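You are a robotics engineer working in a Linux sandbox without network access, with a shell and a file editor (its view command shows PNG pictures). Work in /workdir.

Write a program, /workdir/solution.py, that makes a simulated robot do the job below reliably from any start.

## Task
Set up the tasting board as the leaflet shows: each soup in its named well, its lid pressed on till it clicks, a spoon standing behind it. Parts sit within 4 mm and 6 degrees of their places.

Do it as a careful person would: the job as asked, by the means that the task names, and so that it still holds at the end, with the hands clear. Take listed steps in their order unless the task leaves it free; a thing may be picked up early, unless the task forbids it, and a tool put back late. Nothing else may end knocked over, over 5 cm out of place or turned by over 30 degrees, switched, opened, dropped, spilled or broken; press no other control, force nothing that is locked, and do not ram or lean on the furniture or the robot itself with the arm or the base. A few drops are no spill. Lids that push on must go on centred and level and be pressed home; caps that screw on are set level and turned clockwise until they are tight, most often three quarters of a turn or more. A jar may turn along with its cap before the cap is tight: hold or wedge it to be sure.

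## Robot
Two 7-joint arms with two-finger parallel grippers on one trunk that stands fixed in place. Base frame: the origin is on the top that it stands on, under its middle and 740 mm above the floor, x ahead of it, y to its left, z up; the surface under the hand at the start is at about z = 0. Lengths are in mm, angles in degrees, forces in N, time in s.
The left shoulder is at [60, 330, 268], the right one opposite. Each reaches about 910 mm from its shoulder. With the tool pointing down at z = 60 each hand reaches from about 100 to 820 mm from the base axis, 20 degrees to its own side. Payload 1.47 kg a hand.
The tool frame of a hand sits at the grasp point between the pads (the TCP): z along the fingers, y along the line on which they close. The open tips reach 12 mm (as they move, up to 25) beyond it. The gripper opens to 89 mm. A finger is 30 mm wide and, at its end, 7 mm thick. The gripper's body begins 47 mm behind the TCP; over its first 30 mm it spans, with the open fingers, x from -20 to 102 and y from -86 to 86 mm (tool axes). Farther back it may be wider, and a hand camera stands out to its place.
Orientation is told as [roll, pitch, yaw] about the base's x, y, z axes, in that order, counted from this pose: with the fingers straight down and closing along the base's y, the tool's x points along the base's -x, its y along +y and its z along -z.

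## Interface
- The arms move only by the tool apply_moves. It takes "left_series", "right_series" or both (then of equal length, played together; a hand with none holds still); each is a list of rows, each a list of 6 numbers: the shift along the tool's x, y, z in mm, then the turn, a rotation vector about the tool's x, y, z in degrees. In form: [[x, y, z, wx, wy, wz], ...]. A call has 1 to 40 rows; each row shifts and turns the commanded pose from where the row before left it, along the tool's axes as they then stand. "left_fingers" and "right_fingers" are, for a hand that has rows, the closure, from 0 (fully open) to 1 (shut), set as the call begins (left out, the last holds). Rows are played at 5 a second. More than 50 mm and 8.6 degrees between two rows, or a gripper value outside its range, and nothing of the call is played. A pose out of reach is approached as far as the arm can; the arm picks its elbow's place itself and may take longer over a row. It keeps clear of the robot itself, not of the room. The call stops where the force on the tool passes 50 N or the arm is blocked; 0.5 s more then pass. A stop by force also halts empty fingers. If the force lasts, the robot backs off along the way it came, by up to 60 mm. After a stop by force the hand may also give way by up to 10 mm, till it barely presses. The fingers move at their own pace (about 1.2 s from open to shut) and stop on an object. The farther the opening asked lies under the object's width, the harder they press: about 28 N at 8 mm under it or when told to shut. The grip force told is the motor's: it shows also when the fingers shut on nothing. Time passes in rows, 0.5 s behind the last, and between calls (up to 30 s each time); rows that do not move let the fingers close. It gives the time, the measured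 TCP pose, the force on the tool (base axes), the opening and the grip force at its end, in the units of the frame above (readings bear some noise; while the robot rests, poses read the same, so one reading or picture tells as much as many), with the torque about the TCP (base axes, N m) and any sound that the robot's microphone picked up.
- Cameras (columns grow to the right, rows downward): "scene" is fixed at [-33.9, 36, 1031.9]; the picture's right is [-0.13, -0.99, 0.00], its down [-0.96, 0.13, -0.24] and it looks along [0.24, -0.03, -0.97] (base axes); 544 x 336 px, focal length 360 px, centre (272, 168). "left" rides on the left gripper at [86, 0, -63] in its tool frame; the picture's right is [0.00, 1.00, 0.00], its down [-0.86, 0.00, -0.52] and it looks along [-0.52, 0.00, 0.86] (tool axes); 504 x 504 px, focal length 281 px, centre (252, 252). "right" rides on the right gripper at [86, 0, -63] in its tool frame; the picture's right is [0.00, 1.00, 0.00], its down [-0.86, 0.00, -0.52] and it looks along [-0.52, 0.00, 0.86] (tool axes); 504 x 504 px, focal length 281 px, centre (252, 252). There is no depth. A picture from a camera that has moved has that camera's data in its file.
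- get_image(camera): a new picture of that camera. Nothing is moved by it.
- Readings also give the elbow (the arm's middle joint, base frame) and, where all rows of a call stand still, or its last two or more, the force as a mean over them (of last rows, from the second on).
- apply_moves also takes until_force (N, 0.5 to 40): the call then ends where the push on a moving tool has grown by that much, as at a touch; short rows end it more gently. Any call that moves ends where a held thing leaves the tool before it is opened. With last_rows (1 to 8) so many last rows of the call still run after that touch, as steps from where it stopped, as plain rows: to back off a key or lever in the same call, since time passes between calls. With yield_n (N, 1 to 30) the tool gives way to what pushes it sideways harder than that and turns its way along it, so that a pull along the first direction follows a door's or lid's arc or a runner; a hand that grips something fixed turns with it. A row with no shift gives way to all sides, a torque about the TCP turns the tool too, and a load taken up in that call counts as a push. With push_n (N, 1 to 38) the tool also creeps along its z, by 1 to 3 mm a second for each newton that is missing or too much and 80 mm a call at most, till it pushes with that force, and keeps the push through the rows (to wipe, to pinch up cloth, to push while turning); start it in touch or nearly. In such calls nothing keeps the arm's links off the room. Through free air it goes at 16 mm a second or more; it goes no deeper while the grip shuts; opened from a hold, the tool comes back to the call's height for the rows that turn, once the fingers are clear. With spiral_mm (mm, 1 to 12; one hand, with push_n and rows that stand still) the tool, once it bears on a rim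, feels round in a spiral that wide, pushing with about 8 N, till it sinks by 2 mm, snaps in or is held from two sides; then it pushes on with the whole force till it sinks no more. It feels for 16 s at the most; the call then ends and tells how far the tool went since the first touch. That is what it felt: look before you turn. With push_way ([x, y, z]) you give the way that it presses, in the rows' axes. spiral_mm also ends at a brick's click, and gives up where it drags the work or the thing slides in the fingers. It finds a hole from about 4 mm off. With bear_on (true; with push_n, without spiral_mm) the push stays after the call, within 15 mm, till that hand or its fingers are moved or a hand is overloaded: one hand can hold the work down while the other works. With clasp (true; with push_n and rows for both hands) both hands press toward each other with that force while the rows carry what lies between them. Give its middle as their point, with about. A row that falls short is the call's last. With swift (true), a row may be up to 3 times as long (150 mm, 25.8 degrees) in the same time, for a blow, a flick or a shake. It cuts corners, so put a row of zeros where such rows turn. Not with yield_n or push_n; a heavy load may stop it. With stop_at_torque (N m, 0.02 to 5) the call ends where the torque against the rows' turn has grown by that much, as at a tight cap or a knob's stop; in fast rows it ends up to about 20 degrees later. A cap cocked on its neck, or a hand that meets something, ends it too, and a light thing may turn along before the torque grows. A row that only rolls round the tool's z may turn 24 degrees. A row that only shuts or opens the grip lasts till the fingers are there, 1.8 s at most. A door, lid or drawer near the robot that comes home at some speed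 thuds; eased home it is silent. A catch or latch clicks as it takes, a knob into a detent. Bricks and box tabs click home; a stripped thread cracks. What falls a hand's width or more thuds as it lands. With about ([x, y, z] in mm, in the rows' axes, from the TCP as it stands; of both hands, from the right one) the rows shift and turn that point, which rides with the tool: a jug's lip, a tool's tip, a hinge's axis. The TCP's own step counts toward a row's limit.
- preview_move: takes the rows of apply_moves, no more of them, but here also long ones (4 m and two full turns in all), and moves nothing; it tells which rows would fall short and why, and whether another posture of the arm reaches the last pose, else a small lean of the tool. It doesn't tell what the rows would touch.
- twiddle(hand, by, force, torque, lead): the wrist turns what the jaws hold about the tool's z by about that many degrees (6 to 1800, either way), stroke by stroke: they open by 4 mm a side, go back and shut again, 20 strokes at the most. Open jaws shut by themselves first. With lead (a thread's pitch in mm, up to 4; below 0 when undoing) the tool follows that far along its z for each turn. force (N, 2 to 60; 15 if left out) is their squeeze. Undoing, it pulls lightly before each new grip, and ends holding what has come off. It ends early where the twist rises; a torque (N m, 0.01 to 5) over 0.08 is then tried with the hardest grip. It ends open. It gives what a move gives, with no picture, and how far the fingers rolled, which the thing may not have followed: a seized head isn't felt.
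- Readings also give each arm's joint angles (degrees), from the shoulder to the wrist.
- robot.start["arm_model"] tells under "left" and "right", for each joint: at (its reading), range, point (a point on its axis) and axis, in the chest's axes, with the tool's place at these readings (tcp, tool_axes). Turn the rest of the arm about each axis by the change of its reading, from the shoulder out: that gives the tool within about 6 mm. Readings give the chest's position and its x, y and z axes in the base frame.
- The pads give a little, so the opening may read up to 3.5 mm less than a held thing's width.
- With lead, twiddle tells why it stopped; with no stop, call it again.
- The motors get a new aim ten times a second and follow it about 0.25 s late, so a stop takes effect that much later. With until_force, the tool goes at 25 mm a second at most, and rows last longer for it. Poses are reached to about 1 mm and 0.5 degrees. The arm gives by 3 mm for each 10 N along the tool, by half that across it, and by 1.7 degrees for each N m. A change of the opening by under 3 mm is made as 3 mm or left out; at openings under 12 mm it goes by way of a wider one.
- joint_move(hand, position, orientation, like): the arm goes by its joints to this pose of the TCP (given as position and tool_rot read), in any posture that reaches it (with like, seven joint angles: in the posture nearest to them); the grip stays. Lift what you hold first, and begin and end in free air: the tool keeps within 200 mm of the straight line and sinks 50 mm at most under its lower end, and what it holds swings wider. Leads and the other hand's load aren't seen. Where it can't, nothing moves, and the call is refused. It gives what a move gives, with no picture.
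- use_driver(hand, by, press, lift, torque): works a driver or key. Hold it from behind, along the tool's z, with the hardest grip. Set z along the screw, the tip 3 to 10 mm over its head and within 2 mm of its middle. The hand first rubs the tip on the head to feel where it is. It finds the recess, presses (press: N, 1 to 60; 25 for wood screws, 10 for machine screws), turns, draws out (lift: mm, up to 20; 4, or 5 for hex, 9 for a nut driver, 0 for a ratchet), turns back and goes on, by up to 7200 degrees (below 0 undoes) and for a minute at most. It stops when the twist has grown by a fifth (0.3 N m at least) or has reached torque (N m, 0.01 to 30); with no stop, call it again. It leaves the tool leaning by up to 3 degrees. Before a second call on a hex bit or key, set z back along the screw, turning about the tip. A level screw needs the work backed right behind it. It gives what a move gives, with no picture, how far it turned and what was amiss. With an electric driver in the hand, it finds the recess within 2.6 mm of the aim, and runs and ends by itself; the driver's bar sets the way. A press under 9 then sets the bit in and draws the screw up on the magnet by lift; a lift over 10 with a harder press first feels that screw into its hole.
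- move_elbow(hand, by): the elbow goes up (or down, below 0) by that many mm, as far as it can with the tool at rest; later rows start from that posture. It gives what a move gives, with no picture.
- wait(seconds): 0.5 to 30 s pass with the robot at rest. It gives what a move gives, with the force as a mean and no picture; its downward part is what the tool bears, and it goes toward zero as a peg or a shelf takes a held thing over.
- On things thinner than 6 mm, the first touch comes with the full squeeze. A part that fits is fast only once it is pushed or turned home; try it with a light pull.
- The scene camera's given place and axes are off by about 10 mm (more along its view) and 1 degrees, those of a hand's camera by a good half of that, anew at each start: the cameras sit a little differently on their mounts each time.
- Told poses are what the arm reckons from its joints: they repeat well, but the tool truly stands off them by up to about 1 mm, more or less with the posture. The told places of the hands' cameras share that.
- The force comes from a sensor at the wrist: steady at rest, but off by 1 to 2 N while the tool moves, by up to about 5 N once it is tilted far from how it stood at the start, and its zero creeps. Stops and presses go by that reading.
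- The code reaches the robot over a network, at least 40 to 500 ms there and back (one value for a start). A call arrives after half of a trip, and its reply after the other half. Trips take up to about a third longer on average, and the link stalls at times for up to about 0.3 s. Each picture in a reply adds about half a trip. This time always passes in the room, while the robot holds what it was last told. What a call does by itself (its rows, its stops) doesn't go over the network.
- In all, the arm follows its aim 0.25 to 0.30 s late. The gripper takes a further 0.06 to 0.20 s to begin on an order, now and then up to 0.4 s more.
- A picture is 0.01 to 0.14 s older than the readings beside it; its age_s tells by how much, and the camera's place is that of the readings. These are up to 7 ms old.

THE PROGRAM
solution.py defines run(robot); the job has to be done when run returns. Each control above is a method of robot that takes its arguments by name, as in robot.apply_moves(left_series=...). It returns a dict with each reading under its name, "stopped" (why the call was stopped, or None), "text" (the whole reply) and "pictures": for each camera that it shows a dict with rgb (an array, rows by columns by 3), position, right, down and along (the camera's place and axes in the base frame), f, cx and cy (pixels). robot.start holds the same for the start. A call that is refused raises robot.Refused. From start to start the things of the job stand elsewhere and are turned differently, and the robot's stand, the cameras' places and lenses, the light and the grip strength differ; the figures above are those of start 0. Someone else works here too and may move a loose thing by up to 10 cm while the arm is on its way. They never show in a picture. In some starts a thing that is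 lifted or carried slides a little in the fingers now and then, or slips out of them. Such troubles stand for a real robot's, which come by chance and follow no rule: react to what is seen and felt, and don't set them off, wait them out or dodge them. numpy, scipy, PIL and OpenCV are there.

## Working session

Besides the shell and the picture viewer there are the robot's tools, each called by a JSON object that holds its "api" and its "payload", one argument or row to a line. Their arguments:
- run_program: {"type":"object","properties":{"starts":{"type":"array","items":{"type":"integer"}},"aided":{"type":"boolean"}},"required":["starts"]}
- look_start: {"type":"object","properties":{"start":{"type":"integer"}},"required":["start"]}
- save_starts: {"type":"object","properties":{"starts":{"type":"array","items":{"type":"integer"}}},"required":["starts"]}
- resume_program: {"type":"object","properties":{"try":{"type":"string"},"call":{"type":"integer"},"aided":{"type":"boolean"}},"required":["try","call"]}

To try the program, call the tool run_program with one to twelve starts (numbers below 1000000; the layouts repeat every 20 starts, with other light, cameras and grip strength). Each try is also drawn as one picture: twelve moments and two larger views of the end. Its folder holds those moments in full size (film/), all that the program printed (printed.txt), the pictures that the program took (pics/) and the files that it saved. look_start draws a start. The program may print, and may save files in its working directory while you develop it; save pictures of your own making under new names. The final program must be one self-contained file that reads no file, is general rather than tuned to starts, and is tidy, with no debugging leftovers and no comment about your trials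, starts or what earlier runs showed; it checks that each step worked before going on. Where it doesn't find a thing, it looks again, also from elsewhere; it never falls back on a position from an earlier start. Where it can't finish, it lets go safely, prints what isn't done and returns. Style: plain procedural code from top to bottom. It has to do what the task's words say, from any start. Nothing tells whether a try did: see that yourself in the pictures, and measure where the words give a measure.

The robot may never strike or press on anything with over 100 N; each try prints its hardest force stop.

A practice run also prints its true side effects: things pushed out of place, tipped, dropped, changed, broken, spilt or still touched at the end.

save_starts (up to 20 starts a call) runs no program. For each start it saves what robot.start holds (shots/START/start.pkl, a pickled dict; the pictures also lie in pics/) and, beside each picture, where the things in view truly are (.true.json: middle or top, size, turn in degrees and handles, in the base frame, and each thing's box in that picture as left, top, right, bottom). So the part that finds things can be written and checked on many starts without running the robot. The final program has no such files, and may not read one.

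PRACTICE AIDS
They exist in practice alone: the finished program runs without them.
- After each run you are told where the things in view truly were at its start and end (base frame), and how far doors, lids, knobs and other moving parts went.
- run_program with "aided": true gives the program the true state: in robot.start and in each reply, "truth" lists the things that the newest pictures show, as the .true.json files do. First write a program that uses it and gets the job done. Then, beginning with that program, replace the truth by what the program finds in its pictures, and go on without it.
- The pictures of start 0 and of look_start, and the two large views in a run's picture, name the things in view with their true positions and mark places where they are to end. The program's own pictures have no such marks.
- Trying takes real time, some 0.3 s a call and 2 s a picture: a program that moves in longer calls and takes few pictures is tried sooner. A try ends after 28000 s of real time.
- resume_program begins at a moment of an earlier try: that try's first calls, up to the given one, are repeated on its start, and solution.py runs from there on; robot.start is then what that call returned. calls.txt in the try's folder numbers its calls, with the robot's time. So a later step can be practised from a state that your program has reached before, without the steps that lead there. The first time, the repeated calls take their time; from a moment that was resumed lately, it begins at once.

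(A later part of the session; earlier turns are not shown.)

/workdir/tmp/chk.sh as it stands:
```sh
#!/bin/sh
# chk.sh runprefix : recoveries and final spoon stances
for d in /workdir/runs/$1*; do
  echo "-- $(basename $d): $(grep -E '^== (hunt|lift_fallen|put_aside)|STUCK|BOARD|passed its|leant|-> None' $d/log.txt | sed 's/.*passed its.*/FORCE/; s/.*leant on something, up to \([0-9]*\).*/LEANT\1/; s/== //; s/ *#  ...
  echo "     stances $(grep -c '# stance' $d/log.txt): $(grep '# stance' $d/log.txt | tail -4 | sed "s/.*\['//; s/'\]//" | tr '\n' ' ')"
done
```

{"api": "run_program", "payload": {
  "starts": [30,31,32,33,34,35,36,37],
  "aided": true
}}

```text
start 30: the program ran to its end; ended at 547 s after 326 calls; force stops 0; side effects: none; picture: runs/040_start30/film.png
truly, at the start (base frame, mm): tomato soup sample middle [162.0, 59.0, 23.0], turned -99.0 degrees; split pea soup sample middle [366.0, 377.0, 23.0], turned 85.0 degrees; corn soup sample middle [130.0, 207.0, 23.0], turned -89.0 degrees; black bean soup sample middle [223.0, 299.0, 23.0], turned -40.0 degrees; tasting spoon middle [492.0, -234.0, 52.0], turned -80.0 degrees; tasting spoon middle [499.0, -277.0, 52.0], turned -80.0 degrees; tasting spoon middle [506.0, -321.0, 52.0], turned -80.0 degrees; tasting spoon middle [514.0, -364.0, 52.0], turned -80.0 degrees; dome lid middle [238.0, -239.0, 9.0], turned 112.0 degrees; dome lid middle [169.0, -329.0, 9.0], turned 103.0 degrees; dome lid middle [392.0, -260.0, 9.0], turned 77.0 degrees; dome lid middle [303.0, -373.0, 9.0], turned 58.0 degrees; leaflet middle [600.0, 21.0, 133.0], turned -88.0 degrees; tasting board middle [369.0, -8.0, 12.0], turned -90.0 degrees; spoon block middle [503.0, -299.0, 11.0],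 turned -80.0 degrees; napkin carton middle [683.0, 292.0, 58.0], turned -92.0 degrees
truly, at the end (base frame, mm): tomato soup sample middle [368.0, 113.0, 32.0], turned -99.0 degrees; split pea soup sample middle [368.0, 33.0, 32.0], turned 85.0 degrees; corn soup sample middle [369.0, -47.0, 32.0], turned -88.0 degrees; black bean soup sample middle [368.0, -127.0, 32.0], turned -42.0 degrees; tasting spoon middle [418.0, 32.0, 55.0], turned -90.0 degrees; tasting spoon middle [418.0, -48.0, 55.0], turned -90.0 degrees; tasting spoon middle [418.0, -128.0, 55.0], turned -89.0 degrees; tasting spoon middle [418.0, 112.0, 55.0], turned -90.0 degrees; dome lid middle [369.0, -47.0, 57.0], turned 139.0 degrees; dome lid middle [368.0, -127.0, 57.0], turned 168.0 degrees; dome lid middle [368.0, 33.0, 57.0], turned 77.0 degrees; dome lid middle [368.0, 113.0, 57.0], turned 57.0 degrees; spoon block middle [503.0, -299.0, 11.0], turned -80.0 degrees; spoon carton middle [677.0, -428.0, 58.0], turned -89.0 degrees; napkin carton middle [677.0, 412.0, 58.0], turned -92.0 degrees; napkin carton middle [677.0, 352.0, 58.0], turned -88.0 degrees
elbow 415 done 12 {}

start 31: the program ran to its end; ended at 596 s after 397 calls; force stops 0; side effects: none; picture: runs/040_start31/film.png
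truly, at the start (base frame, mm): tomato soup sample middle [369.0, 309.0, 23.0], turned -120.0 degrees; split pea soup sample middle [438.0, 214.0, 23.0], turned 39.0 degrees; corn soup sample middle [474.0, 310.0, 23.0], turned -52.0 degrees; black bean soup sample middle [237.0, 184.0, 23.0], turned 179.0 degrees; tasting spoon middle [472.0, -263.0, 52.0], turned -53.0 degrees; tasting spoon middle [498.0, -298.0, 52.0], turned -53.0 degrees; tasting spoon middle [525.0, -333.0, 52.0], turned -53.0 degrees; tasting spoon middle [551.0, -368.0, 52.0], turned -53.0 degrees; dome lid middle [244.0, -178.0, 9.0], turned 54.0 degrees; dome lid middle [204.0, -327.0, 9.0], turned 74.0 degrees; dome lid middle [343.0, -233.0, 9.0], turned -150.0 degrees; dome lid middle [360.0, -351.0, 9.0], turned 76.0 degrees; spoon block middle [511.0, -316.0, 11.0], turned -53.0 degrees; leaflet middle [607.0, 20.0, 133.0], turned -93.0 degrees; spoon carton middle [733.0, -308.0, 58.0], turned -88.0 degrees; tasting board middle [419.0, -8.0, 12.0], turned -90.0 degrees
truly, at the end (base frame, mm): tomato soup sample middle [418.0, 113.0, 32.0], turned -120.0 degrees; split pea soup sample middle [419.0, 33.0, 32.0], turned 39.0 degrees; corn soup sample middle [419.0, -47.0, 32.0], turned -53.0 degrees; black bean soup sample middle [418.0, -127.0, 32.0], turned 178.0 degrees; tasting spoon middle [467.0, 112.0, 55.0], turned -89.0 degrees; tasting spoon middle [466.0, 32.0, 55.0], turned -90.0 degrees; tasting spoon middle [468.0, -48.0, 55.0], turned -89.0 degrees; tasting spoon middle [468.0, -126.0, 55.0], turned -89.0 degrees; dome lid middle [418.0, 113.0, 57.0], turned 56.0 degrees; dome lid middle [418.0, -127.0, 57.0], turned 138.0 degrees; dome lid middle [419.0,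 -47.0, 57.0], turned -150.0 degrees; dome lid middle [419.0, 33.0, 57.0], turned 77.0 degrees; spoon block middle [511.0, -316.0, 11.0], turned -53.0 degrees
elbow 372 done 12 {}

start 32: the program ran to its end; ended at 583 s after 343 calls; force stops 0; side effects: none; picture: runs/040_start32/film.png
truly, at the start (base frame, mm): tomato soup sample middle [132.0, 205.0, 23.0], turned -31.0 degrees; split pea soup sample middle [299.0, 397.0, 23.0], turned 158.0 degrees; corn soup sample middle [254.0, 312.0, 23.0], turned -38.0 degrees; black bean soup sample middle [258.0, 87.0, 23.0], turned 11.0 degrees; tasting spoon middle [450.0, -154.0, 52.0], turned -74.0 degrees; tasting spoon middle [462.0, -197.0, 52.0], turned -74.0 degrees; tasting spoon middle [474.0, -239.0, 52.0], turned -74.0 degrees; tasting spoon middle [486.0, -281.0, 52.0], turned -74.0 degrees; dome lid middle [142.0, -123.0, 9.0], turned 61.0 degrees; dome lid middle [209.0, -260.0, 9.0], turned 48.0 degrees; dome lid middle [367.0, -137.0, 9.0], turned 78.0 degrees; dome lid middle [344.0, -235.0, 9.0], turned 78.0 degrees; leaflet middle [562.0, 128.0, 133.0], turned -85.0 degrees; spoon block middle [468.0, -218.0, 11.0], turned -74.0 degrees; tasting board middle [369.0, 92.0, 12.0], turned -90.0 degrees; spoon carton middle [677.0, -268.0, 58.0], turned -91.0 degrees
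truly, at the end (base frame, mm): tomato soup sample middle [368.0, 213.0, 32.0], turned -106.0 degrees; split pea soup sample middle [368.0, 133.0, 32.0], turned 159.0 degrees; corn soup sample middle [368.0, 53.0, 32.0], turned -68.0 degrees; black bean soup sample middle [369.0, -28.0, 32.0], turned 41.0 degrees; tasting spoon middle [418.0, 212.0, 55.0], turned -90.0 degrees; tasting spoon middle [417.0, 132.0, 55.0], turned -90.0 degrees; tasting spoon middle [418.0, 52.0, 55.0], turned -89.0 degrees; tasting spoon middle [418.0, -30.0, 55.0], turned -89.0 degrees; dome lid middle [368.0, 53.0, 57.0], turned 175.0 degrees; dome lid middle [369.0, -28.0, 57.0], turned 94.0 degrees; dome lid middle [368.0, 133.0, 57.0], turned 47.0 degrees; dome lid middle [368.0, 213.0, 57.0], turned 80.0 degrees; spoon block middle [468.0, -218.0, 11.0], turned -74.0 degrees; napkin carton middle [677.0, 512.0, 58.0], turned -92.0 degrees; spoon carton middle [677.0, -328.0, 58.0], turned -89.0 degrees; napkin carton middle [677.0, 452.0, 58.0], turned -88.0 degrees
elbow 332 done 12 {}

start 33: the program ran to its end; ended at 620 s after 357 calls; force stops 0; side effects: none; picture: runs/040_start33/film.png
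truly, at the start (base frame, mm): tomato soup sample middle [261.0, 197.0, 23.0], turned 114.0 degrees; split pea soup sample middle [425.0, 493.0, 23.0], turned 21.0 degrees; corn soup sample middle [294.0, 441.0, 23.0], turned -63.0 degrees; black bean soup sample middle [168.0, 271.0, 23.0], turned 29.0 degrees; tasting spoon middle [471.0, -29.0, 52.0], turned -89.0 degrees; tasting spoon middle [472.0, -73.0, 52.0], turned -89.0 degrees; tasting spoon middle [473.0, -117.0, 52.0], turned -89.0 degrees; tasting spoon middle [474.0, -161.0, 52.0], turned -89.0 degrees; dome lid middle [186.0, 47.0, 9.0], turned 89.0 degrees; dome lid middle [242.0, -156.0, 9.0], turned 92.0 degrees; dome lid middle [295.0, -32.0, 9.0], turned 120.0 degrees; dome lid middle [385.0, -87.0, 9.0], turned 94.0 degrees; spoon block middle [473.0, -95.0, 11.0], turned -89.0 degrees; tasting board middle [419.0, 192.0, 12.0], turned -90.0 degrees; leaflet middle [654.0, 187.0, 133.0], turned -84.0 degrees; napkin carton middle [733.0, 492.0, 58.0], turned -92.0 degrees
truly, at the end (base frame, mm): tomato soup sample middle [418.0, 312.0, 32.0], turned 172.0 degrees; split pea soup sample middle [419.0, 233.0, 32.0], turned 20.0 degrees; corn soup sample middle [418.0, 153.0, 32.0], turned -63.0 degrees; black bean soup sample middle [419.0, 73.0, 32.0], turned -30.0 degrees; tasting spoon middle [468.0, 232.0, 55.0], turned -90.0 degrees; tasting spoon middle [469.0, 153.0, 55.0], turned -90.0 degrees; tasting spoon middle [468.0, 72.0, 55.0], turned -90.0 degrees; tasting spoon middle [467.0, 313.0, 55.0], turned -90.0 degrees; dome lid middle [418.0, 312.0, 57.0], turned 89.0 degrees; dome lid middle [419.0, 233.0, 57.0], turned 92.0 degrees; dome lid middle [418.0, 153.0, 57.0],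 turned 118.0 degrees; dome lid middle [419.0, 73.0, 57.0], turned 19.0 degrees; spoon block middle [473.0, -95.0, 11.0], turned -89.0 degrees
elbow 250 done 12 {}

start 34: the program ran to its end; ended at 473 s after 326 calls; force stops 0; side effects: none; picture: runs/040_start34/film.png
truly, at the start (base frame, mm): tomato soup sample middle [197.0, 163.0, 23.0], turned -159.0 degrees; split pea soup sample middle [565.0, 458.0, 23.0], turned -140.0 degrees; corn soup sample middle [394.0, 347.0, 23.0], turned 12.0 degrees; black bean soup sample middle [262.0, 375.0, 23.0], turned 169.0 degrees; tasting spoon middle [510.0, -173.0, 52.0], turned -99.0 degrees; tasting spoon middle [503.0, -216.0, 52.0], turned -99.0 degrees; tasting spoon middle [496.0, -260.0, 52.0], turned -99.0 degrees; tasting spoon middle [489.0, -303.0, 52.0], turned -99.0 degrees; dome lid middle [277.0, -111.0, 9.0], turned 59.0 degrees; dome lid middle [224.0, -232.0, 9.0], turned 102.0 degrees; dome lid middle [309.0, -20.0, 9.0], turned 91.0 degrees; dome lid middle [333.0, -218.0, 9.0], turned 118.0 degrees; spoon block middle [500.0, -238.0, 11.0], turned -99.0 degrees; tasting board middle [419.0, 92.0, 12.0], turned -90.0 degrees; leaflet middle [666.0, 64.0, 133.0], turned -94.0 degrees; spoon carton middle [733.0, -208.0, 58.0], turned -88.0 degrees
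truly, at the end (base frame, mm): tomato soup sample middle [419.0, 213.0, 32.0], turned -129.0 degrees; split pea soup sample middle [419.0, 133.0, 32.0], turned -140.0 degrees; corn soup sample middle [419.0, 53.0, 32.0], turned 13.0 degrees; black bean soup sample middle [419.0, -27.0, 32.0], turned 108.0 degrees; tasting spoon middle [469.0, 212.0, 55.0], turned -91.0 degrees; tasting spoon middle [468.0, 132.0, 55.0], turned -90.0 degrees; tasting spoon middle [470.0, 52.0, 55.0], turned -91.0 degrees; tasting spoon middle [468.0, -28.0, 55.0], turned -90.0 degrees; dome lid middle [419.0, 213.0, 57.0], turned 59.0 degrees; dome lid middle [419.0, -27.0, 57.0], turned 132.0 degrees; dome lid middle [419.0, 53.0, 57.0], turned 165.0 degrees; dome lid middle [419.0, 133.0, 57.0], turned 118.0 degrees; spoon block middle [500.0, -238.0, 11.0], turned -99.0 degrees
elbow 321 done 12 {}

start 35: the program ran to its end; ended at 1693 s after 901 calls; force stops 0; side effects: none; picture: runs/040_start35/film.png
truly, at the start (base frame, mm): tomato soup sample middle [207.0, 201.0, 23.0], turned 150.0 degrees; split pea soup sample middle [391.0, 155.0, 23.0], turned 166.0 degrees; corn soup sample middle [382.0, 270.0, 23.0], turned -105.0 degrees; black bean soup sample middle [176.0, -48.0, 23.0], turned 65.0 degrees; tasting spoon middle [459.0, -330.0, 52.0], turned -93.0 degrees; tasting spoon middle [457.0, -374.0, 52.0], turned -93.0 degrees; tasting spoon middle [455.0, -418.0, 52.0], turned -93.0 degrees; tasting spoon middle [453.0, -462.0, 52.0], turned -93.0 degrees; dome lid middle [184.0, -271.0, 9.0], turned 69.0 degrees; dome lid middle [270.0, -270.0, 9.0], turned 94.0 degrees; dome lid middle [353.0, -302.0, 9.0], turned 92.0 degrees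; dome lid middle [315.0, -429.0, 9.0], turned 111.0 degrees; leaflet middle [619.0, -55.0, 133.0], turned -94.0 degrees; tasting board middle [369.0, -58.0, 12.0], turned -90.0 degrees; spoon block middle [456.0, -396.0, 11.0], turned -93.0 degrees; napkin carton middle [683.0, 242.0, 58.0], turned -92.0 degrees
truly, at the end (base frame, mm): tomato soup sample middle [384.0, 49.0, 32.0], turned 165.0 degrees; split pea soup sample middle [406.0, -28.0, 32.0], turned -176.0 degrees; corn soup sample middle [426.0, -104.0, 32.0], turned -87.0 degrees; black bean soup sample middle [171.0, -122.0, 23.0], turned 106.0 degrees; tasting spoon middle [459.0, -330.0, 52.0], turned -93.0 degrees; tasting spoon middle [457.0, -374.0, 52.0], turned -93.0 degrees; tasting spoon middle [455.0, -418.0, 52.0], turned -93.0 degrees; tasting spoon middle [453.0, -462.0, 52.0], turned -93.0 degrees; dome lid middle [184.0, -271.0, 9.0], turned 69.0 degrees; dome lid middle [270.0, -270.0, 9.0], turned 94.0 degrees; dome lid middle [353.0, -302.0, 9.0], turned 92.0 degrees; dome lid middle [315.0, -429.0, 9.0], turned 111.0 degrees; tasting board middle [417.0, -66.0, 12.0], turned -75.0 degrees; spoon block middle [456.0, -396.0, 11.0], turned -93.0 degrees; spoon carton middle [677.0, -478.0, 58.0], turned -89.0 degrees; spoon carton middle [677.0, -418.0, 58.0], turned -92.0 degrees
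ngers
    move(robot, hand, [aim[hand][0]], width=width)
    ~~~~^^^^^^^^^^^^^^^^^^^^^^^^^^^^^^^^^^^^^^^^^^
  File "solution.py", line 201, in move
    reply = robot.apply_moves(**rows_for(hand, part), **options)
  File "solution.py", line 1491, in call
    if DEV['n'] > 900: raise SystemError('too many calls')
                       ^^^^^^^^^^^^^^^^^^^^^^^^^^^^^^^^^^^
SystemError: too many calls

elbow 425 done 3 {}

start 36: the program ran to its end; ended at 855 s after 497 calls; force stops 0; side effects: none; picture: runs/040_start36/film.png
truly, at the start (base frame, mm): tomato soup sample middle [191.0, 223.0, 23.0], turned 45.0 degrees; split pea soup sample middle [245.0, 361.0, 23.0], turned -16.0 degrees; corn soup sample middle [575.0, 494.0, 23.0], turned 43.0 degrees; black bean soup sample middle [398.0, 367.0, 23.0], turned -4.0 degrees; tasting spoon middle [524.0, -158.0, 52.0], turned -79.0 degrees; tasting spoon middle [532.0, -202.0, 52.0], turned -79.0 degrees; tasting spoon middle [540.0, -245.0, 52.0], turned -79.0 degrees; tasting spoon middle [549.0, -288.0, 52.0], turned -79.0 degrees; dome lid middle [194.0, -68.0, 9.0], turned -159.0 degrees; dome lid middle [214.0, -224.0, 9.0], turned 83.0 degrees; dome lid middle [412.0, -128.0, 9.0], turned 91.0 degrees; dome lid middle [347.0, -286.0, 9.0], turned 123.0 degrees; tasting board middle [419.0, 92.0, 12.0], turned -90.0 degrees; spoon block middle [536.0, -223.0, 11.0], turned -79.0 degrees; leaflet middle [623.0, 119.0, 133.0], turned -88.0 degrees
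truly, at the end (base frame, mm): tomato soup sample middle [418.0, 212.0, 32.0], turned 75.0 degrees; split pea soup sample middle [419.0, 133.0, 32.0], turned -15.0 degrees; corn soup sample middle [419.0, 53.0, 32.0], turned 47.0 degrees; black bean soup sample middle [419.0, -28.0, 32.0], turned -3.0 degrees; tasting spoon middle [469.0, 211.0, 55.0], turned -90.0 degrees; tasting spoon middle [468.0, 132.0, 55.0], turned -89.0 degrees; tasting spoon middle [468.0, 52.0, 55.0], turned -90.0 degrees; tasting spoon middle [469.0, -26.0, 55.0], turned -86.0 degrees; dome lid middle [419.0, -28.0, 57.0], turned -106.0 degrees; dome lid middle [419.0, 53.0, 57.0], turned 110.0 degrees; dome lid middle [419.0, 133.0, 57.0], turned 93.0 degrees; dome lid middle [418.0, 212.0, 57.0], turned 120.0 degrees; spoon block middle [536.0, -223.0, 11.0], turned -79.0 degrees
elbow 350 done 12 {}

start 37: the program ran to its end; ended at 676 s after 446 calls; force stops 0; side effects: none; picture: runs/040_start37/film.png
truly, at the start (base frame, mm): tomato soup sample middle [238.0, -45.0, 23.0], turned 85.0 degrees; split pea soup sample middle [411.0, 242.0, 23.0], turned 90.0 degrees; corn soup sample middle [178.0, 94.0, 23.0], turned 55.0 degrees; black bean soup sample middle [130.0, 224.0, 23.0], turned -91.0 degrees; tasting spoon middle [439.0, -267.0, 52.0], turned -86.0 degrees; tasting spoon middle [443.0, -311.0, 52.0], turned -86.0 degrees; tasting spoon middle [446.0, -355.0, 52.0], turned -86.0 degrees; tasting spoon middle [449.0, -399.0, 52.0], turned -86.0 degrees; dome lid middle [191.0, -242.0, 9.0], turned 89.0 degrees; dome lid middle [204.0, -349.0, 9.0], turned 126.0 degrees; dome lid middle [254.0, -142.0, 9.0], turned 101.0 degrees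; dome lid middle [348.0, -302.0, 9.0], turned 87.0 degrees; leaflet middle [598.0, -11.0, 133.0], turned -90.0 degrees; spoon block middle [444.0, -333.0, 11.0], turned -86.0 degrees; spoon carton middle [677.0, -428.0, 58.0], turned -89.0 degrees; spoon carton middle [677.0, -368.0, 58.0], turned -92.0 degrees
truly, at the end (base frame, mm): tomato soup sample middle [368.0, 113.0, 32.0], turned 116.0 degrees; split pea soup sample middle [369.0, 33.0, 32.0], turned 91.0 degrees; corn soup sample middle [369.0, -47.0, 32.0], turned 56.0 degrees; black bean soup sample middle [368.0, -128.0, 32.0], turned -92.0 degrees; tasting spoon middle [418.0, 112.0, 55.0], turned -89.0 degrees; tasting spoon middle [419.0, 33.0, 55.0], turned -91.0 degrees; tasting spoon middle [418.0, -48.0, 55.0], turned -89.0 degrees; tasting spoon middle [418.0, -128.0, 55.0], turned -88.0 degrees; dome lid middle [369.0, -47.0, 57.0], turned 104.0 degrees; dome lid middle [368.0, -128.0, 57.0], turned -166.0 degrees; dome lid middle [368.0, 113.0, 57.0], turned 26.0 degrees; dome lid middle [369.0, 33.0, 57.0], turned 40.0 degrees; spoon block middle [444.0, -333.0, 11.0], turned -86.0 degrees; spoon carton middle [677.0, -428.0, 58.0], turned -89.0 degrees; napkin carton middle [677.0, 412.0, 58.0], turned -92.0 degrees; napkin carton middle [677.0, 352.0, 58.0], turned -88.0 degrees
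elbow 387 done 12 {}
```

```bash
cd /workdir && sh tmp/chk.sh 040
```

```text
-- 040_start30: 
     stances 4: T0 Y0[-1.0, 0.0] T0 Y0[-1.0, 0.0] T0 Y0[-1.0, 0.0] T0 Y1[-1.0, 0.0] 
-- 040_start31: 
     stances 17: T0 Y1[-2.0, 0.0] T3 Y0[-3.0, 0.0] T0 Y1[-1.0, 0.0] T2 Y1[-1.0, 2.0] 
-- 040_start32: 2 unseen-lid;
     stances 9: T0 Y0[-1.0, 0.0] T0 Y0[-2.0, 0.0] T0 Y1[-1.0, 0.0] T3 Y1[-1.0, -2.0] 
-- 040_start33: unseen-lid;
     stances 11: T0 Y0[-2.0, 0.0] T0 Y0[-1.0, -1.0] T2 Y0[0.0, 0.0] T0 Y0[-1.0, -1.0] 
-- 040_start34: 
     stances 9: T0 Y-1[0.0, 0.0] T0 Y0[-1.0, 0.0] T2 Y-1[1.0, 0.0] T0 Y0[-1.0, 0.0] 
-- 040_start35: 2 unseen-cup;hunt cup -40;put_aside left;hunt cup -120;put_aside left;hunt cup -120;put_aside left;hunt cup -120;put_aside left;hunt cup -120;put_aside left;hunt cup -120;put_aside left;hunt cup -120;put_aside left;hunt cup -120;put_aside left;hunt cup -120;put_aside left;hunt cup -120;put_aside left;hunt cup -120;# STUCK the cup would not go into its place;put_aside left;hunt cup -120;put_aside left;hunt cup -120;put_aside left;hunt cup -120;put_aside left;hunt cup -120;put_aside left;hunt cup -120;
     stances 0: 
-- 040_start36: BOARD;hunt lid 120;lift_fallen lid 120;put_aside left;hunt lid 120;
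     stances 19: T0 Y0[0.0, -1.0] T0 Y1[-1.0, 0.0] T0 Y0[-1.0, 0.0] T2 Y4[0.0, 2.0] 
-- 040_start37: 
     stances 28: T0 Y1[-1.0, 0.0] T0 Y-1[0.0, 1.0] T1 Y1[-1.0, 0.0] T0 Y2[-1.0, 0.0] 
```

```bash
cd /workdir; ls runs | tail -20; cat build.sh; wc -l src/*
```

```text
037_start14
037_start16
037_start18
037_start19
038_start0
038_start14
038_start15
038_start17
038_start3
038_start6
038_start9
039_start15
040_start30
040_start31
040_start32
040_start33
040_start34
040_start35
040_start36
040_start37
#!/bin/sh
cd /workdir
cat src/a_head.py src/b_motion.py src/c_vision.py src/c_stray.py src/d_plan.py src/e_job.py > solution.py
[ "$1" = final ] || cat src/z_dev.py >> solution.py
python3 -m py_compile solution.py && wc -l solution.py
   84 src/a_head.py
  196 src/b_motion.py
  103 src/c_stray.py
  320 src/c_vision.py
  195 src/d_plan.py
   26 src/dev0.py
   45 src/dev1.py
   20 src/dev2.py
  563 src/e_job.py
   62 src/z_dev.py
 1614 total
```

```bash
cd /workdir; cat src/e_job.py
```

```text
# ---------------------------------------------------------------- getting to know the table

def read_labels(view):
    """Sets the camera's white from the label strip and reads which soup each well is for."""
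    margins = [(x, y, 0.4) for x in (-56.7, -31.3) for y in range(-150, 151, 10)]
    paper = colour_at(view, placed(world["board"], margins))
    bars = [colour_at(view, placed(world["board"], [(-36.5, y + along, 0.4) for along in range(-30, 31, 5)])) for y in WELL_YS]
    if paper is not None:
        white[view["hand"]] = paper
        soups = [soup_of(view, bar, 0.7 * paper) for bar in bars if bar is not None]
        if len(set(soups)) == len(WELL_YS):
            world["soups"] = dict(zip(WELL_YS, soups))


def meet_board(robot, hand):
    """Finds the board from above, and learns from closer views how the hand's camera sits."""
    side = SIDE[hand]
    for x, y in ((370, 50), (340, -90), (340, 190), (280, 50)):
        pose = np.array([x, y, 310, 0, 0.0])
        pose[4] = side * max(0, 45 - winding(hand, pose))
        travel(robot, hand, pose, 310)
        wide = look(robot, hand)
        board = find_board(wide, pose, 260, "bare board")
        if board is not None:
            break
    else:
        raise Stuck("the board is nowhere to be seen")
    if "board" not in world:
        world["middle"] = board[:2]
    matches = [(wide, match_edges(wide, "bare board", board, 2))]
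    world["board"] = calibrate(hand, matches, board)
    for wound in (50, 130, 210, 90, 170, 250):
        yaw = bearing(hand, world["board"]) + side * wound
        pose = np.r_[on_board(-30, side * 20, 0)[:2] + 40 * turned([0, 0, 0, 0, yaw])[:2, 0], 140, 0, yaw]
        travel(robot, hand, pose, 140)
        view = look(robot, hand)
        board = find_board(view, world["board"], 30, "bare board")
        if board is not None:
            matches.append((view, match_edges(view, "bare board", board, 2)))
            world["board"] = calibrate(hand, matches, board)
        if len(matches) >= 4:
            for view, _ in matches[::-1]:
                read_labels(view)
            if "soups" in world:
                break
    else:
        raise Stuck("the board and its labels cannot be made out from close by")
    world.setdefault("leaflet", on_board(120, 0, 0))
    for pose, _ in search(wide, "leaflet", world["leaflet"], 90, np.arange(-16, 17, 2.0), 3, 6, least=0.9)[:1]:
        world["leaflet"] = pose


def follow_board(view):
    """Notes where the board now is, if the view shows most of it, and at another place."""
    board = find_board(view, world["board"], 150)
    if board is not None:
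        board, share = fit(view, "board", at_height(board, BOARD_TOP), (5, 5, 0, 0, 2))
        holes, seen = match_edges(view, "holes", board, 2)[::3]
        note("BOARD", board - world["board"], share, len(holes), seen)
        if share > 0.7 and len(holes) > 18 and (gap(board, world["board"]) > 4 or abs(board[4] - world["board"][4]) > 1.5):
            world["board"] = board


def survey(robot, hand, enough, least=1):
    """Looks over the hand's side of the table from one place after another, till enough is known."""
    side, (x, y) = SIDE[hand], world["middle"]
    spots = [(340, 60, 300, 150), (380, 200, 300, 90), (350, 340, 300, 140), (x + 40, 280, 280, 50),
             (x, 60, 280, 20), (290, -40, 250, 190), (290, 180, 220, 200), (330, 380, 220, 90)]
    for count, (ahead, aside, height, yaw) in enumerate(spots, 1):
        pose = np.array([ahead, y + side * aside, height, 0, side * yaw])
        if not within_reach(hand, pose):
            continue
        travel(robot, hand, pose, 200, width=FULL_WIDTH)
        view = look(robot, hand)
        notice(view, pose, 380)
        if world["block"] is None and (hand == "right" or count > least):
            world["block"] = find_block(view, pose, 330)
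        if count >= least and enough():
            return True
    return False


def spots_of(kind, y):
    """Where the things lie that could serve the well at y."""
    if kind == "cup":
        return [cup for soup, cup in world["cups"].items() if soup == world["soups"][y]]
    if kind == "lid":
        return [lid for lid in world["lids"] if over_board(lid)] or world["lids"]
    return [] if world["block"] is None else [in_block(place) for place in world["spoons"]]


def remember(kind, y, spot):
    if kind == "cup":
        world["cups"][world["soups"][y]] = spot
    elif kind == "lid":
        world["lids"].append(spot)


def forget(kind, spot):
    if kind == "cup":
        world["cups"] = {soup: cup for soup, cup in world["cups"].items() if gap(cup, spot) > 25}
    elif kind == "lid":
        world["lids"] = [lid for lid in world["lids"] if gap(lid, spot) > 25]
    else:
        world["spoons"] = [y for y in world["spoons"] if gap(in_block(y), spot) > 15]


# ---------------------------------------------------------------- fetching

def sight(view, kind, spot, y):
    """The exact pose of the thing expected at the spot, or None if it isn't there."""
    if kind == "spoon":
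        place = min(BLOCK_YS, key=lambda place: gap(in_block(place), spot))
        block, share = fit(view, "block", world["block"], (4, 4, 2, 0, 2), (9, 5, 3, 2))
        world["block"] = at_height(block, BLOCK_TOP) if share > 0.6 else find_block(view, spot, 200)
        return raised(in_block(place), block[2] - BLOCK_TOP) if share > 0.6 else None
    pose, share = best_fit(view, kind, spot, NEARBY, (3, 3, 1.5, 0, 0))
    there = share > 0.55 if kind == "lid" else share > 0.42 and soup_in(view, pose) == world["soups"][y]
    if not there:
        forget(kind, spot)
    notice(view, spot, 240)
    return pose if there else None


def holds(hand, kind):
    return KINDS[kind]["shut"] + 2 < readings[hand + "_gripper_width"] < KINDS[kind]["width"] + 4


def fetch(robot, kind, y):
    """Picks up a thing for the well at y. Returns the hand, its pose for setting the thing
    down and the thing's marked point in tool axes, or None if it has to be tried again."""
    size = KINDS[kind]
    hand, spot, pick, put = choose_grip(robot, kind, spots_of(kind, y), target_of(kind, y))
    if travel(robot, hand, raised(pick, 55), 150, width=size["open"]):
        world["missed"].append(pick)
        return None
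    for height in (55, 35):
        if height < 55:
            move(robot, hand, [raised(pick, height)], 10)
        view = look(robot, hand)
        seen = sight(view, kind, spot, y)
        if seen is None:
            world["missed"].append(pick)
            return None
        spot, pick = seen, grip_poses(kind, seen, pick[3], [pick[4] + (seen[4] - spot[4]) * (kind == "spoon")])[0]
    lower(robot, hand, pick, 4)
    grip, axes = measured(hand)
    if grip[2] < pick[2] + 4:
        set_fingers(robot, hand, size["shut"])
    if not holds(hand, kind):
        world["missed"].append(pick)
        if kind == "spoon" and not spoon_in(view, at_height(spot, BLOCK_TOP)):
            forget(kind, spot)
        set_fingers(robot, hand, size["open"])
        rise(robot, hand, pick[2] + 55)
        return None
    forget(kind, spot)
    return hand, put, (spot[:3] - grip[:3]) @ axes * [1, 0, 1]


# ---------------------------------------------------------------- carrying

def pose_for(point, held, put):
    """The hand's pose, turned as put, that brings the held thing's marked point to a point."""
    return np.r_[point[:3] - tool_axes(put) @ held, put[3:]]


def carry(robot, hand, kind, held, end):
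    """Takes the held thing to the end pose; tells whether it is still in the hand."""
    for _ in range(3):
        here = aim[hand][0]
        if gap(here, end) < 25:
            way = [at_height(here, end[2]), end]
        else:
            ways = (way for way in low_ways(hand, kind, held, end)[:8] if can_follow(robot, hand, np.vstack([way[:-1:3], end])))
            way = next(ways, way_between(here, end, 150))
        if not (move(robot, hand, way[:1], 12) or move(robot, hand, way[1:] if len(way) > 1 else way)) or not holds(hand, kind):
            break
    return holds(hand, kind)


def see_held(view, kind, held, put):
    """Where the held cup or lid now sits in the fingers, and the hand's pose that levels it.
    What it covers in the picture is masked."""
    size, (pose, axes) = KINDS[kind], measured(view["hand"])
    expected = np.r_[pose[:3] + axes @ held, pose[3] - put[3], pose[4]]
    slides = [(0, 0, -down) for down in (0, 4, 8, 12)]
    thing, share = best_fit(view, "held " + kind, expected, slides, (3, 2, 3, 5, 0), (7, 4, 3, 2))
    note("held", kind, (thing[:3] - expected[:3]) @ axes, thing[3], share)
    if share < 0.5:
        thing = expected
    foot = 19 if kind == "cup" else size["radius"] + 1
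    hide(view, placed(thing, np.array(circle(size["radius"] + 1, 24, 1) + circle(foot, 24, 1, z=-size["depth"]))[:, :3]))
    return (thing[:3] - pose[:3]) @ axes, np.r_[put[:3], pose[3] - thing[3] if abs(thing[3]) > 2 else put[3], put[4]]


def put_aside(robot, hand, poses, costs):
    """Sets what the hand holds down on the table, in the best of these poses that it gets to."""
    width = readings[hand + "_gripper_width"]
    for _ in range(3):
        down = roomiest(robot, hand, poses, costs, width + 20)
        if down is None or not move(robot, hand, way_between(aim[hand][0], at_height(down, 115), 170), 30):
            break
        world["missed"].append(down)
        if readings[hand + "_gripper_width"] < width - 3:
            break
    if readings[hand + "_gripper_width"] > width - 3:
        lower(robot, hand, at_height(aim[hand][0], poses[0, 2]), 3)
    set_fingers(robot, hand, max(width + 22, 30))


def deliver(robot, hand, kind, y, put, held):
    """Carries the held thing to its place and sets it there; tells whether it sits as it should."""
    mark, height = {"cup": ("well", BOARD_TOP), "lid": ("cup", KINDS["cup"]["to"]), "spoon": ("hole", BOARD_TOP)}[kind]
    for _ in range(4):
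        if not carry(robot, hand, kind, held, pose_for(raised(target_of(kind, y), 38), held, put)):
            return False
        view = look(robot, hand)
        if kind != "spoon":
            held, put = see_held(view, kind, held, put)
        place, share = best_fit(view, mark, at_height(target_of(kind, y), height), NEARBY, (3, 3, 1.5 * (kind != "spoon"), 0, 0))
        note("mark", place - at_height(target_of(kind, y), height), share)
        if share < 0.45:
            rise(robot, hand, 220, 20)
            before = world["board"]
            follow_board(look(robot, hand))
            put[4] += world["board"][4] - before[4]
        elif kind == "spoon":
            return set_spoon(robot, hand, y, put, held, place)
        else:
            place = raised(place, KINDS[kind]["to"] - height)
            seat = pose_for(place, held, put)
            sounds.clear()
            move(robot, hand, [raised(seat, 22)], 10)
            lower(robot, hand, raised(seat, -6), 3)
            note("seat", measured(hand)[0] - seat)
            if measured(hand)[0][2] < seat[2] + 4:
                return leave_cup(robot, hand, y, place) if kind == "cup" else press_lid(robot, hand, place)
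    put_aside(robot, hand, *free_places(hand, put[3]))
    return False


# ---------------------------------------------------------------- setting down

def leave_cup(robot, hand, y, rim):
    """Lets go of the cup; tells whether the right soup stands in the well."""
    set_fingers(robot, hand, 64)
    rise(robot, hand, rim[2] + 60)
    view = look(robot, hand)
    cup, share = best_fit(view, "cup", rim, NEARBY, (3, 3, 3, 0, 0))
    note("cup", cup - rim, share)
    return share > 0.42 and gap(cup, rim) < 3 and cup[2] < rim[2] + 5 and soup_in(view, cup) == world["soups"][y]


def lid_on(robot, hand, flange):
    """Looks from above: the lid's pose if it lies centred on its cup, else None."""
    rise(robot, hand, flange[2] + 60)
    lid, share = best_fit(look(robot, hand), "lid", flange, NEARBY, (3, 3, 3, 0, 0))
    note("lid", lid - flange, share)
    return lid if share > 0.55 and gap(lid, flange) < 2.5 and lid[2] < flange[2] + 3.5 else None


def press_lid(robot, hand, flange):
    """Lets go of the lid, sees that it is centred, and presses on its flange till it clicks. One that
    takes the full force silently and stays centred was home already."""
    set_fingers(robot, hand, 44)
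    lid = lid_on(robot, hand, flange)
    if lid is None:
        return False
    upright = np.r_[0, aim[hand][0][4]]
    if abs(aim[hand][0][3]) > 1:
        move(robot, hand, [np.r_[raised(lid, 60)[:3], upright]], 20)
        lid = best_fit(look(robot, hand), "lid", lid, NEARBY, (3, 3, 3, 0, 0))[0]
    over = np.r_[lid[:3], upright]
    move(robot, hand, [raised(over, 42)], 10)
    lower(robot, hand, raised(over, 18), 4)
    note("touch", measured(hand)[0] - over)
    touch = aim[hand][0]
    for force in (12, 20, 27, 33, 38):
        move(robot, hand, [touch], rest=5, push_n=force)
        clicked = any("snap" in sound or "click" in sound for sound in sounds)
        if clicked:
            break
    rise(robot, hand, touch[2] + 30, 15)
    aim[hand] = measured(hand)
    return clicked or lid_on(robot, hand, lid) is not None


def set_spoon(robot, hand, y, put, held, hole):
    """Rests the spoon's end on the board beside the hole, where the picture shows exactly how far
    apart the two are, and then lowers it in."""
    beside = placed(hole, [-9, 0, 0])
    for _ in range(4):
        rest = pose_for(beside, held, put)
        move(robot, hand, [raised(rest, 22)], 10)
        if not lower(robot, hand, raised(rest, -8), 2.5, 2) or not holds(hand, "spoon"):
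            break
        view, (touch, axes) = look(robot, hand), measured(hand)
        tip = np.r_[(touch[:3] + axes @ held)[:2], BOARD_TOP + TIP_ROUNDING[2], 0, touch[4]]
        tip, tip_share = best_fit(view, "tip", tip, NEARBY, (4, 3, 0, 0, 0))
        tip = placed(tip, -TIP_ROUNDING)
        hole, share = best_fit(view, "hole", hole, NEARBY, (3, 3, 0, 0, 0))
        note("tip", (tip[:3] - touch[:3]) @ axes - held, tip_share, "hole", hole[:2] - tip[:2], share)
        if tip_share < 0.5:
            break
        held = (tip[:3] - touch[:3]) @ axes
        entry = pose_for(hole, held, put)
        move(robot, hand, [raised(aim[hand][0], 4), raised(entry, 4)], 4)
        lower(robot, hand, raised(entry, 1.5), 2.5)
        lower(robot, hand, raised(entry, -18), 2.5, 2)
        note("seat", measured(hand)[0] - entry)
        if measured(hand)[0][2] < entry[2] - 6:
            release_spoon(robot, hand)
            rise(robot, hand, entry[2] + 42)
            return spoon_in(look(robot, hand), hole)
        rise(robot, hand, entry[2] + 22)
    if holds(hand, "spoon"):
        put_aside(robot, hand, *free_places(hand, put[3]))
    return False


def release_spoon(robot, hand):
    """Opens in two steps, so that the pads don't flick the spoon."""
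    move(robot, hand, [aim[hand][0]], width=9, rest=5)
    set_fingers(robot, hand, 26)


def straighten(robot, kind, y):
    """A spoon can lean or stand turned in its hole. The hand turns it by its bowl, and tips it back
    upright with fingers that close round the bowl without gripping. One that is gone is set anew.
    Tells whether the spoon had to be touched."""
    top = raised(target_of(kind, y), BOWL_MIDDLE + 10)
    hand, across = best_turn(top, (90, 270), 36)
    for count in range(16):
        travel(robot, hand, np.r_[placed(across, [80, 0, 0])[:2], 150, 0, across[4]], 150, width=36)
        seen = stance_of(look(robot, hand), y)
        if seen is None:
            world["done"].remove((kind, y))
            serve(robot, kind, y)
            world["done"].append((kind, y))
            continue
        hole, lean, twist = seen
        upright = np.hypot(*lean) < 2.9 + 0.1 * count
        note("stance", lean, twist, _tilt(y))
        if upright and abs(twist) < 3.5:
            return count > 0
        if upright or abs((twist + 90) % 180 - 90) > 20:
            swing = -np.clip(twist, -95, 95)
            grip = best_turn(hole + [0, 0, 0, 0, twist], (90, 270), 36, [hand], swing)[1]
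            travel(robot, hand, raised(grip, 46), 150, width=36)
            lower(robot, hand, grip, 3)
            set_fingers(robot, hand, 0)
            move(robot, hand, [aim[hand][0] + [0, 0, 0, 0, swing]], rest=2)
            release_spoon(robot, hand)
        else:
            way = np.degrees(np.arctan2(lean[1], lean[0]))
            width = np.hypot(*turned([0, 0, 0, 0, way - twist])[:2, 0] * [5, 19]) + 2
            around = np.r_[placed(hole, [*-0.27 * lean, 0])[:2], best_turn(top, (way + 90, way + 270), width + 26, [hand])[1][2:]]
            travel(robot, hand, raised(around, 36), 150, width=width + 26)
            lower(robot, hand, around, 3)
            set_fingers(robot, hand, width + 8)
            move(robot, hand, [aim[hand][0]], width=width, rest=5)
            set_fingers(robot, hand, width + 26)
        rise(robot, hand, 150)
    raise Stuck("it may still lean or stand turned")


def best_turn(spot, turns, width, hands=("right", "left"), swing=0):
    """A hand, and its pose at the spot with one of these turns from the spot's yaw, that has most
    room and can swing on by that much."""
    choices = []
    for hand, pitch in product(hands, (0, 8, 16)):
        poses = np.array([[*spot[:3], pitch, spot[4] + turn + full] for turn in turns for full in range(-720, 721, 360)])
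        poses = poses[within_reach(hand, poses) & within_reach(hand, raised(poses, 55) + [0, 0, 0, 0, swing])]
        if len(poses):
            costs = tightness(poses, width, spot) + pitch + 20 * hands.index(hand) + 0.01 * np.abs(poses[:, 4] - aim[hand][0][4])
            choices.append((costs.min(), hand, poses[costs.argmin()]))
    if not choices:
        raise Stuck("no hand gets there")
    return min(choices, key=lambda choice: choice[0])[1:]


# ---------------------------------------------------------------- when a thing has gone astray

def views_round(robot, hand, spot, height):
    """Pictures of a spot from all round it."""
    views, middle = [], world["middle"]
    over = np.array([np.clip(spot[0], 230, middle[0] + 70), np.clip(spot[1] - middle[1], -400, 400) + middle[1], height, 0, 0])
    for turn in (55, 140, 225, 305)[::1 if winding(hand, aim[hand][0]) < 180 else -1]:
        over[4] = bearing(hand, over) + SIDE[hand] * turn
        if within_reach(hand, over) and not travel(robot, hand, over.copy(), height, width=FULL_WIDTH):
            views.append(look(robot, hand))
    return views


def hunt(robot, kind, y, first):
    """Looks for the thing that has gone astray, from the first place outward. Notes it if it stands
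    upright; else gives its pose."""
    known = [target_of(kind, well) for well in WELL_YS if (kind, well) in world["done"]]
    known += list(world["cups"].values()) if kind == "cup" else spots_of(kind, y)
    others = [placed(pose, [0, 0, SHAPES[kind][0]]) for pose in known]
    places = [np.array([x, world["middle"][1] + aside]) for x in (220, world["middle"][0] + 60) for aside in range(-400, 401, 200)]
    best, best_score = None, 0.35
    for place in [first] + sorted(places, key=lambda place: gap(place, first)):
        hands = [hand for hand in SIDE if 200 < gap(place, SHOULDER[hand]) < 620] or list(SIDE)
        hand = min(hands, key=lambda hand: gap(place, aim[hand][0]))
        views = views_round(robot, hand, place, 180)
        middle, score = locate(views, kind, world["soups"][y], place, 140, others) if len(views) > 1 else (None, 0)
        if score > 0.35:
            closer = views_round(robot, hand, middle, 135)
            middle, score = locate(closer if len(closer) > 1 else views, kind, world["soups"][y], middle, 24, others)
        if score > best_score:
            best, best_score = middle, score
        if best_score > 0.5:
            break
        if kind == "cup":
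            for view in views:
                notice(view, place, 200)
            if spots_of(kind, y):
                return None
    if best is None:
        raise Stuck(f"the {kind} that went astray cannot be found")
    thing = np.r_[placed(best, [0, 0, -SHAPES[kind][0]]), best[3:]]
    note("TRUE", _true(kind, best))
    if kind == "spoon" or thing[3] > 14:
        return thing
    remember(kind, y, thing * [1, 1, 1, 0, 0])
    return None


def lift_fallen(robot, kind, y, thing):
    """Picks up a fallen thing with a leaning hand, and turns the hand to right it. A cup or lid is
    then stood on the table. A spoon is kept as in fetch; if it lay where the hand couldn't lean
    enough, it is laid down again where there is room."""
    width, target = 2 * KINDS[kind]["radius"], target_of(kind, y)
    for hand, pick, upright, direct in fallen_grips(kind, thing, target)[:60]:
        park(robot, OTHER[hand])
        if can_follow(robot, hand, way_between(aim[hand][0], raised(pick, 70), 150) + [pick]):
            break
    else:
        raise Stuck(f"no hand can get at the fallen {kind}")
    note("fallen grip", hand, pick, upright)
    travel(robot, hand, raised(pick, 70), 150, width=width + 16)
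    move(robot, hand, [raised(pick, 30)], 10)
    if lower(robot, hand, raised(pick, -2), 3, 2):
        rise(robot, hand, aim[hand][0][2] + 0.8)
    gripped = aim[hand][0][2] < pick[2] + 8 and abs(set_fingers(robot, hand, width - 9) - width + 1) < 4.5
    grip, axes = measured(hand)
    if not gripped:
        world["missed"].append(pick)
        set_fingers(robot, hand, width + 16)
        return hand, None, None
    away = placed(thing, [0, 0, SHAPES[kind][0]])[:2] - np.array([on_board(0, well, 0)[:2] for well in WELL_YS])
    away = min(away, key=np.linalg.norm)
    move(robot, hand, [aim[hand][0] + np.r_[12 * away / np.linalg.norm(away), 20, 0, 0]], 5)
    rise(robot, hand, pick[2] + 60, 15)
    if direct:
        held, turns = (thing[:3] - grip[:3]) @ axes * [1, 0, 1], np.arange(-360, 361, 10)
        puts = np.array([pose_for(target, held, [0, 0, 0, upright, target[4] + turn]) for turn in turns])
        put = roomiest(robot, hand, puts, np.abs((turns + 90) % 180 - 90), 26, target)
        if put is not None:
            move(robot, hand, [np.r_[aim[hand][0][:2], 140, upright, pick[4]]], 20)
            return hand, put, held
    if kind == "spoon":
        poses, costs = free_places(hand, upright - 90 * np.sign(upright))
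        taker, takes = nearer_hand(target), poses * [1, 1, 0, 0, 1] + [0, 0, 22, 70, 180 * (upright > 0)]
        takes[:, 4] -= SIDE[taker] * 360 * (winding(taker, takes) // 360)
        unfit = ~within_reach(taker, takes) | (np.linalg.norm(poses[:, :2] - pick[:2], axis=1) < 40)
        put_aside(robot, hand, poses, costs + 2 * tightness(takes, 22) + 0.2 * np.abs(winding(taker, takes) - 180) + 500 * unfit)
    else:
        put_aside(robot, hand, *free_places(hand, np.clip(upright, -30, 70)))
    return hand, None, None


# ---------------------------------------------------------------- the job

def landed(robot, kind, y, fallen):
    """Whether the thing has fallen right into its place, and can stay there."""
    target = target_of(kind, y)
    if kind == "spoon":
        return fallen is not None and fallen[3] < 25 and gap(fallen, target) < 12
    if not any(np.linalg.norm((spot - target)[:3]) < 5 for spot in spots_of(kind, y)):
        return False
    hand, over = best_turn(raised(target, 60), range(0, 360, 30), 64)
    travel(robot, hand, over, 150)
    sounds.clear()
    stays = leave_cup(robot, hand, y, target) if kind == "cup" else press_lid(robot, hand, target)
    if stays:
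        forget(kind, target)
    return stays


def serve(robot, kind, y):
    """Brings one thing to its place at the well at y, trying again where a step fails."""
    fallen = None
    for _ in range(10):
        if readings["t"] > PATIENCE:
            raise Stuck("there was no time left for it")
        for hand in ("left", "right") if kind == "cup" else ("right", "left"):
            if fallen is None and not spots_of(kind, y) and (kind != "spoon" or world["block"] is None):
                survey(robot, hand, lambda: spots_of(kind, y))
        if fallen is None and not spots_of(kind, y):
            fallen = hunt(robot, kind, y, target_of(kind, y))
        if landed(robot, kind, y, fallen):
            return True
        fetched = fetch(robot, kind, y) if fallen is None else lift_fallen(robot, kind, y, fallen)
        if fetched is None:
            continue
        hand, put, held = fetched
        if put is not None and deliver(robot, hand, kind, y, put, held):
            return True
        last = aim[hand][0]
        set_fingers(robot, hand, max(readings[hand + "_gripper_width"], KINDS[kind]["open"]))
        rise(robot, hand, 180)
        fallen = hunt(robot, kind, y, last)
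    raise Stuck(f"the {kind} would not go into its place")


def let_go(robot):
    """Sets down whatever a hand still holds, and takes both hands clear."""
    for hand in SIDE:
        if readings[hand + "_gripper_force"] > 8 and readings[hand + "_gripper_width"] > 2:
            put_aside(robot, hand, *free_places(hand, aim[hand][0][3]))
        park(robot, hand)


def attempt(robot, step, kind, y):
    """Takes a step for the well at y and gives what it tells; where it fails, notes why."""
    world["faults"].pop((kind, y), None)
    try:
        return step(robot, kind, y)
    except (Stuck, robot.Refused) as why:
        note("STUCK", why)
        world["faults"][kind, y] = str(why)
        let_go(robot)
        return False


def run(robot):
    readings.update(robot.start)
    world.update(middle=np.array([370.0, 0]), cups={}, lids=[], block=None, spoons=list(BLOCK_YS), done=[], missed=[], faults={})
    for hand in SIDE:
        aim[hand], mount[hand], white[hand] = measured(hand), np.zeros(6), np.full(3, 220.0)
    try:
        meet_board(robot, "right")
        survey(robot, "right", lambda: len(world["lids"]) >= 4 and world["block"] is not None, least=2)
        meet_board(robot, "left")
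        survey(robot, "left", lambda: len(world["cups"]) >= 4, least=2)
    except (Stuck, robot.Refused) as why:
        print("Nothing is done:", why)
        return let_go(robot)
    for kind, _, y in product(KINDS, range(2), WELL_YS):
        if (kind, y) not in world["done"] and ("cup", y) not in world["faults"].keys() - {(kind, y)}:
            if attempt(robot, serve, kind, y):
                world["done"].append((kind, y))
    for _ in range(5):
        touched = [attempt(robot, straighten, "spoon", y) for y in WELL_YS if ("spoon", y) in world["done"]]
        if not any(touched):
            break
    let_go(robot)
    for kind, y in product(KINDS, WELL_YS):
        if (kind, y) in world["faults"] or (kind, y) not in world["done"]:
            print(f"Not done: the {kind} for the {world['soups'][y]} well:", world["faults"].get((kind, y), "its cup is missing"))
```

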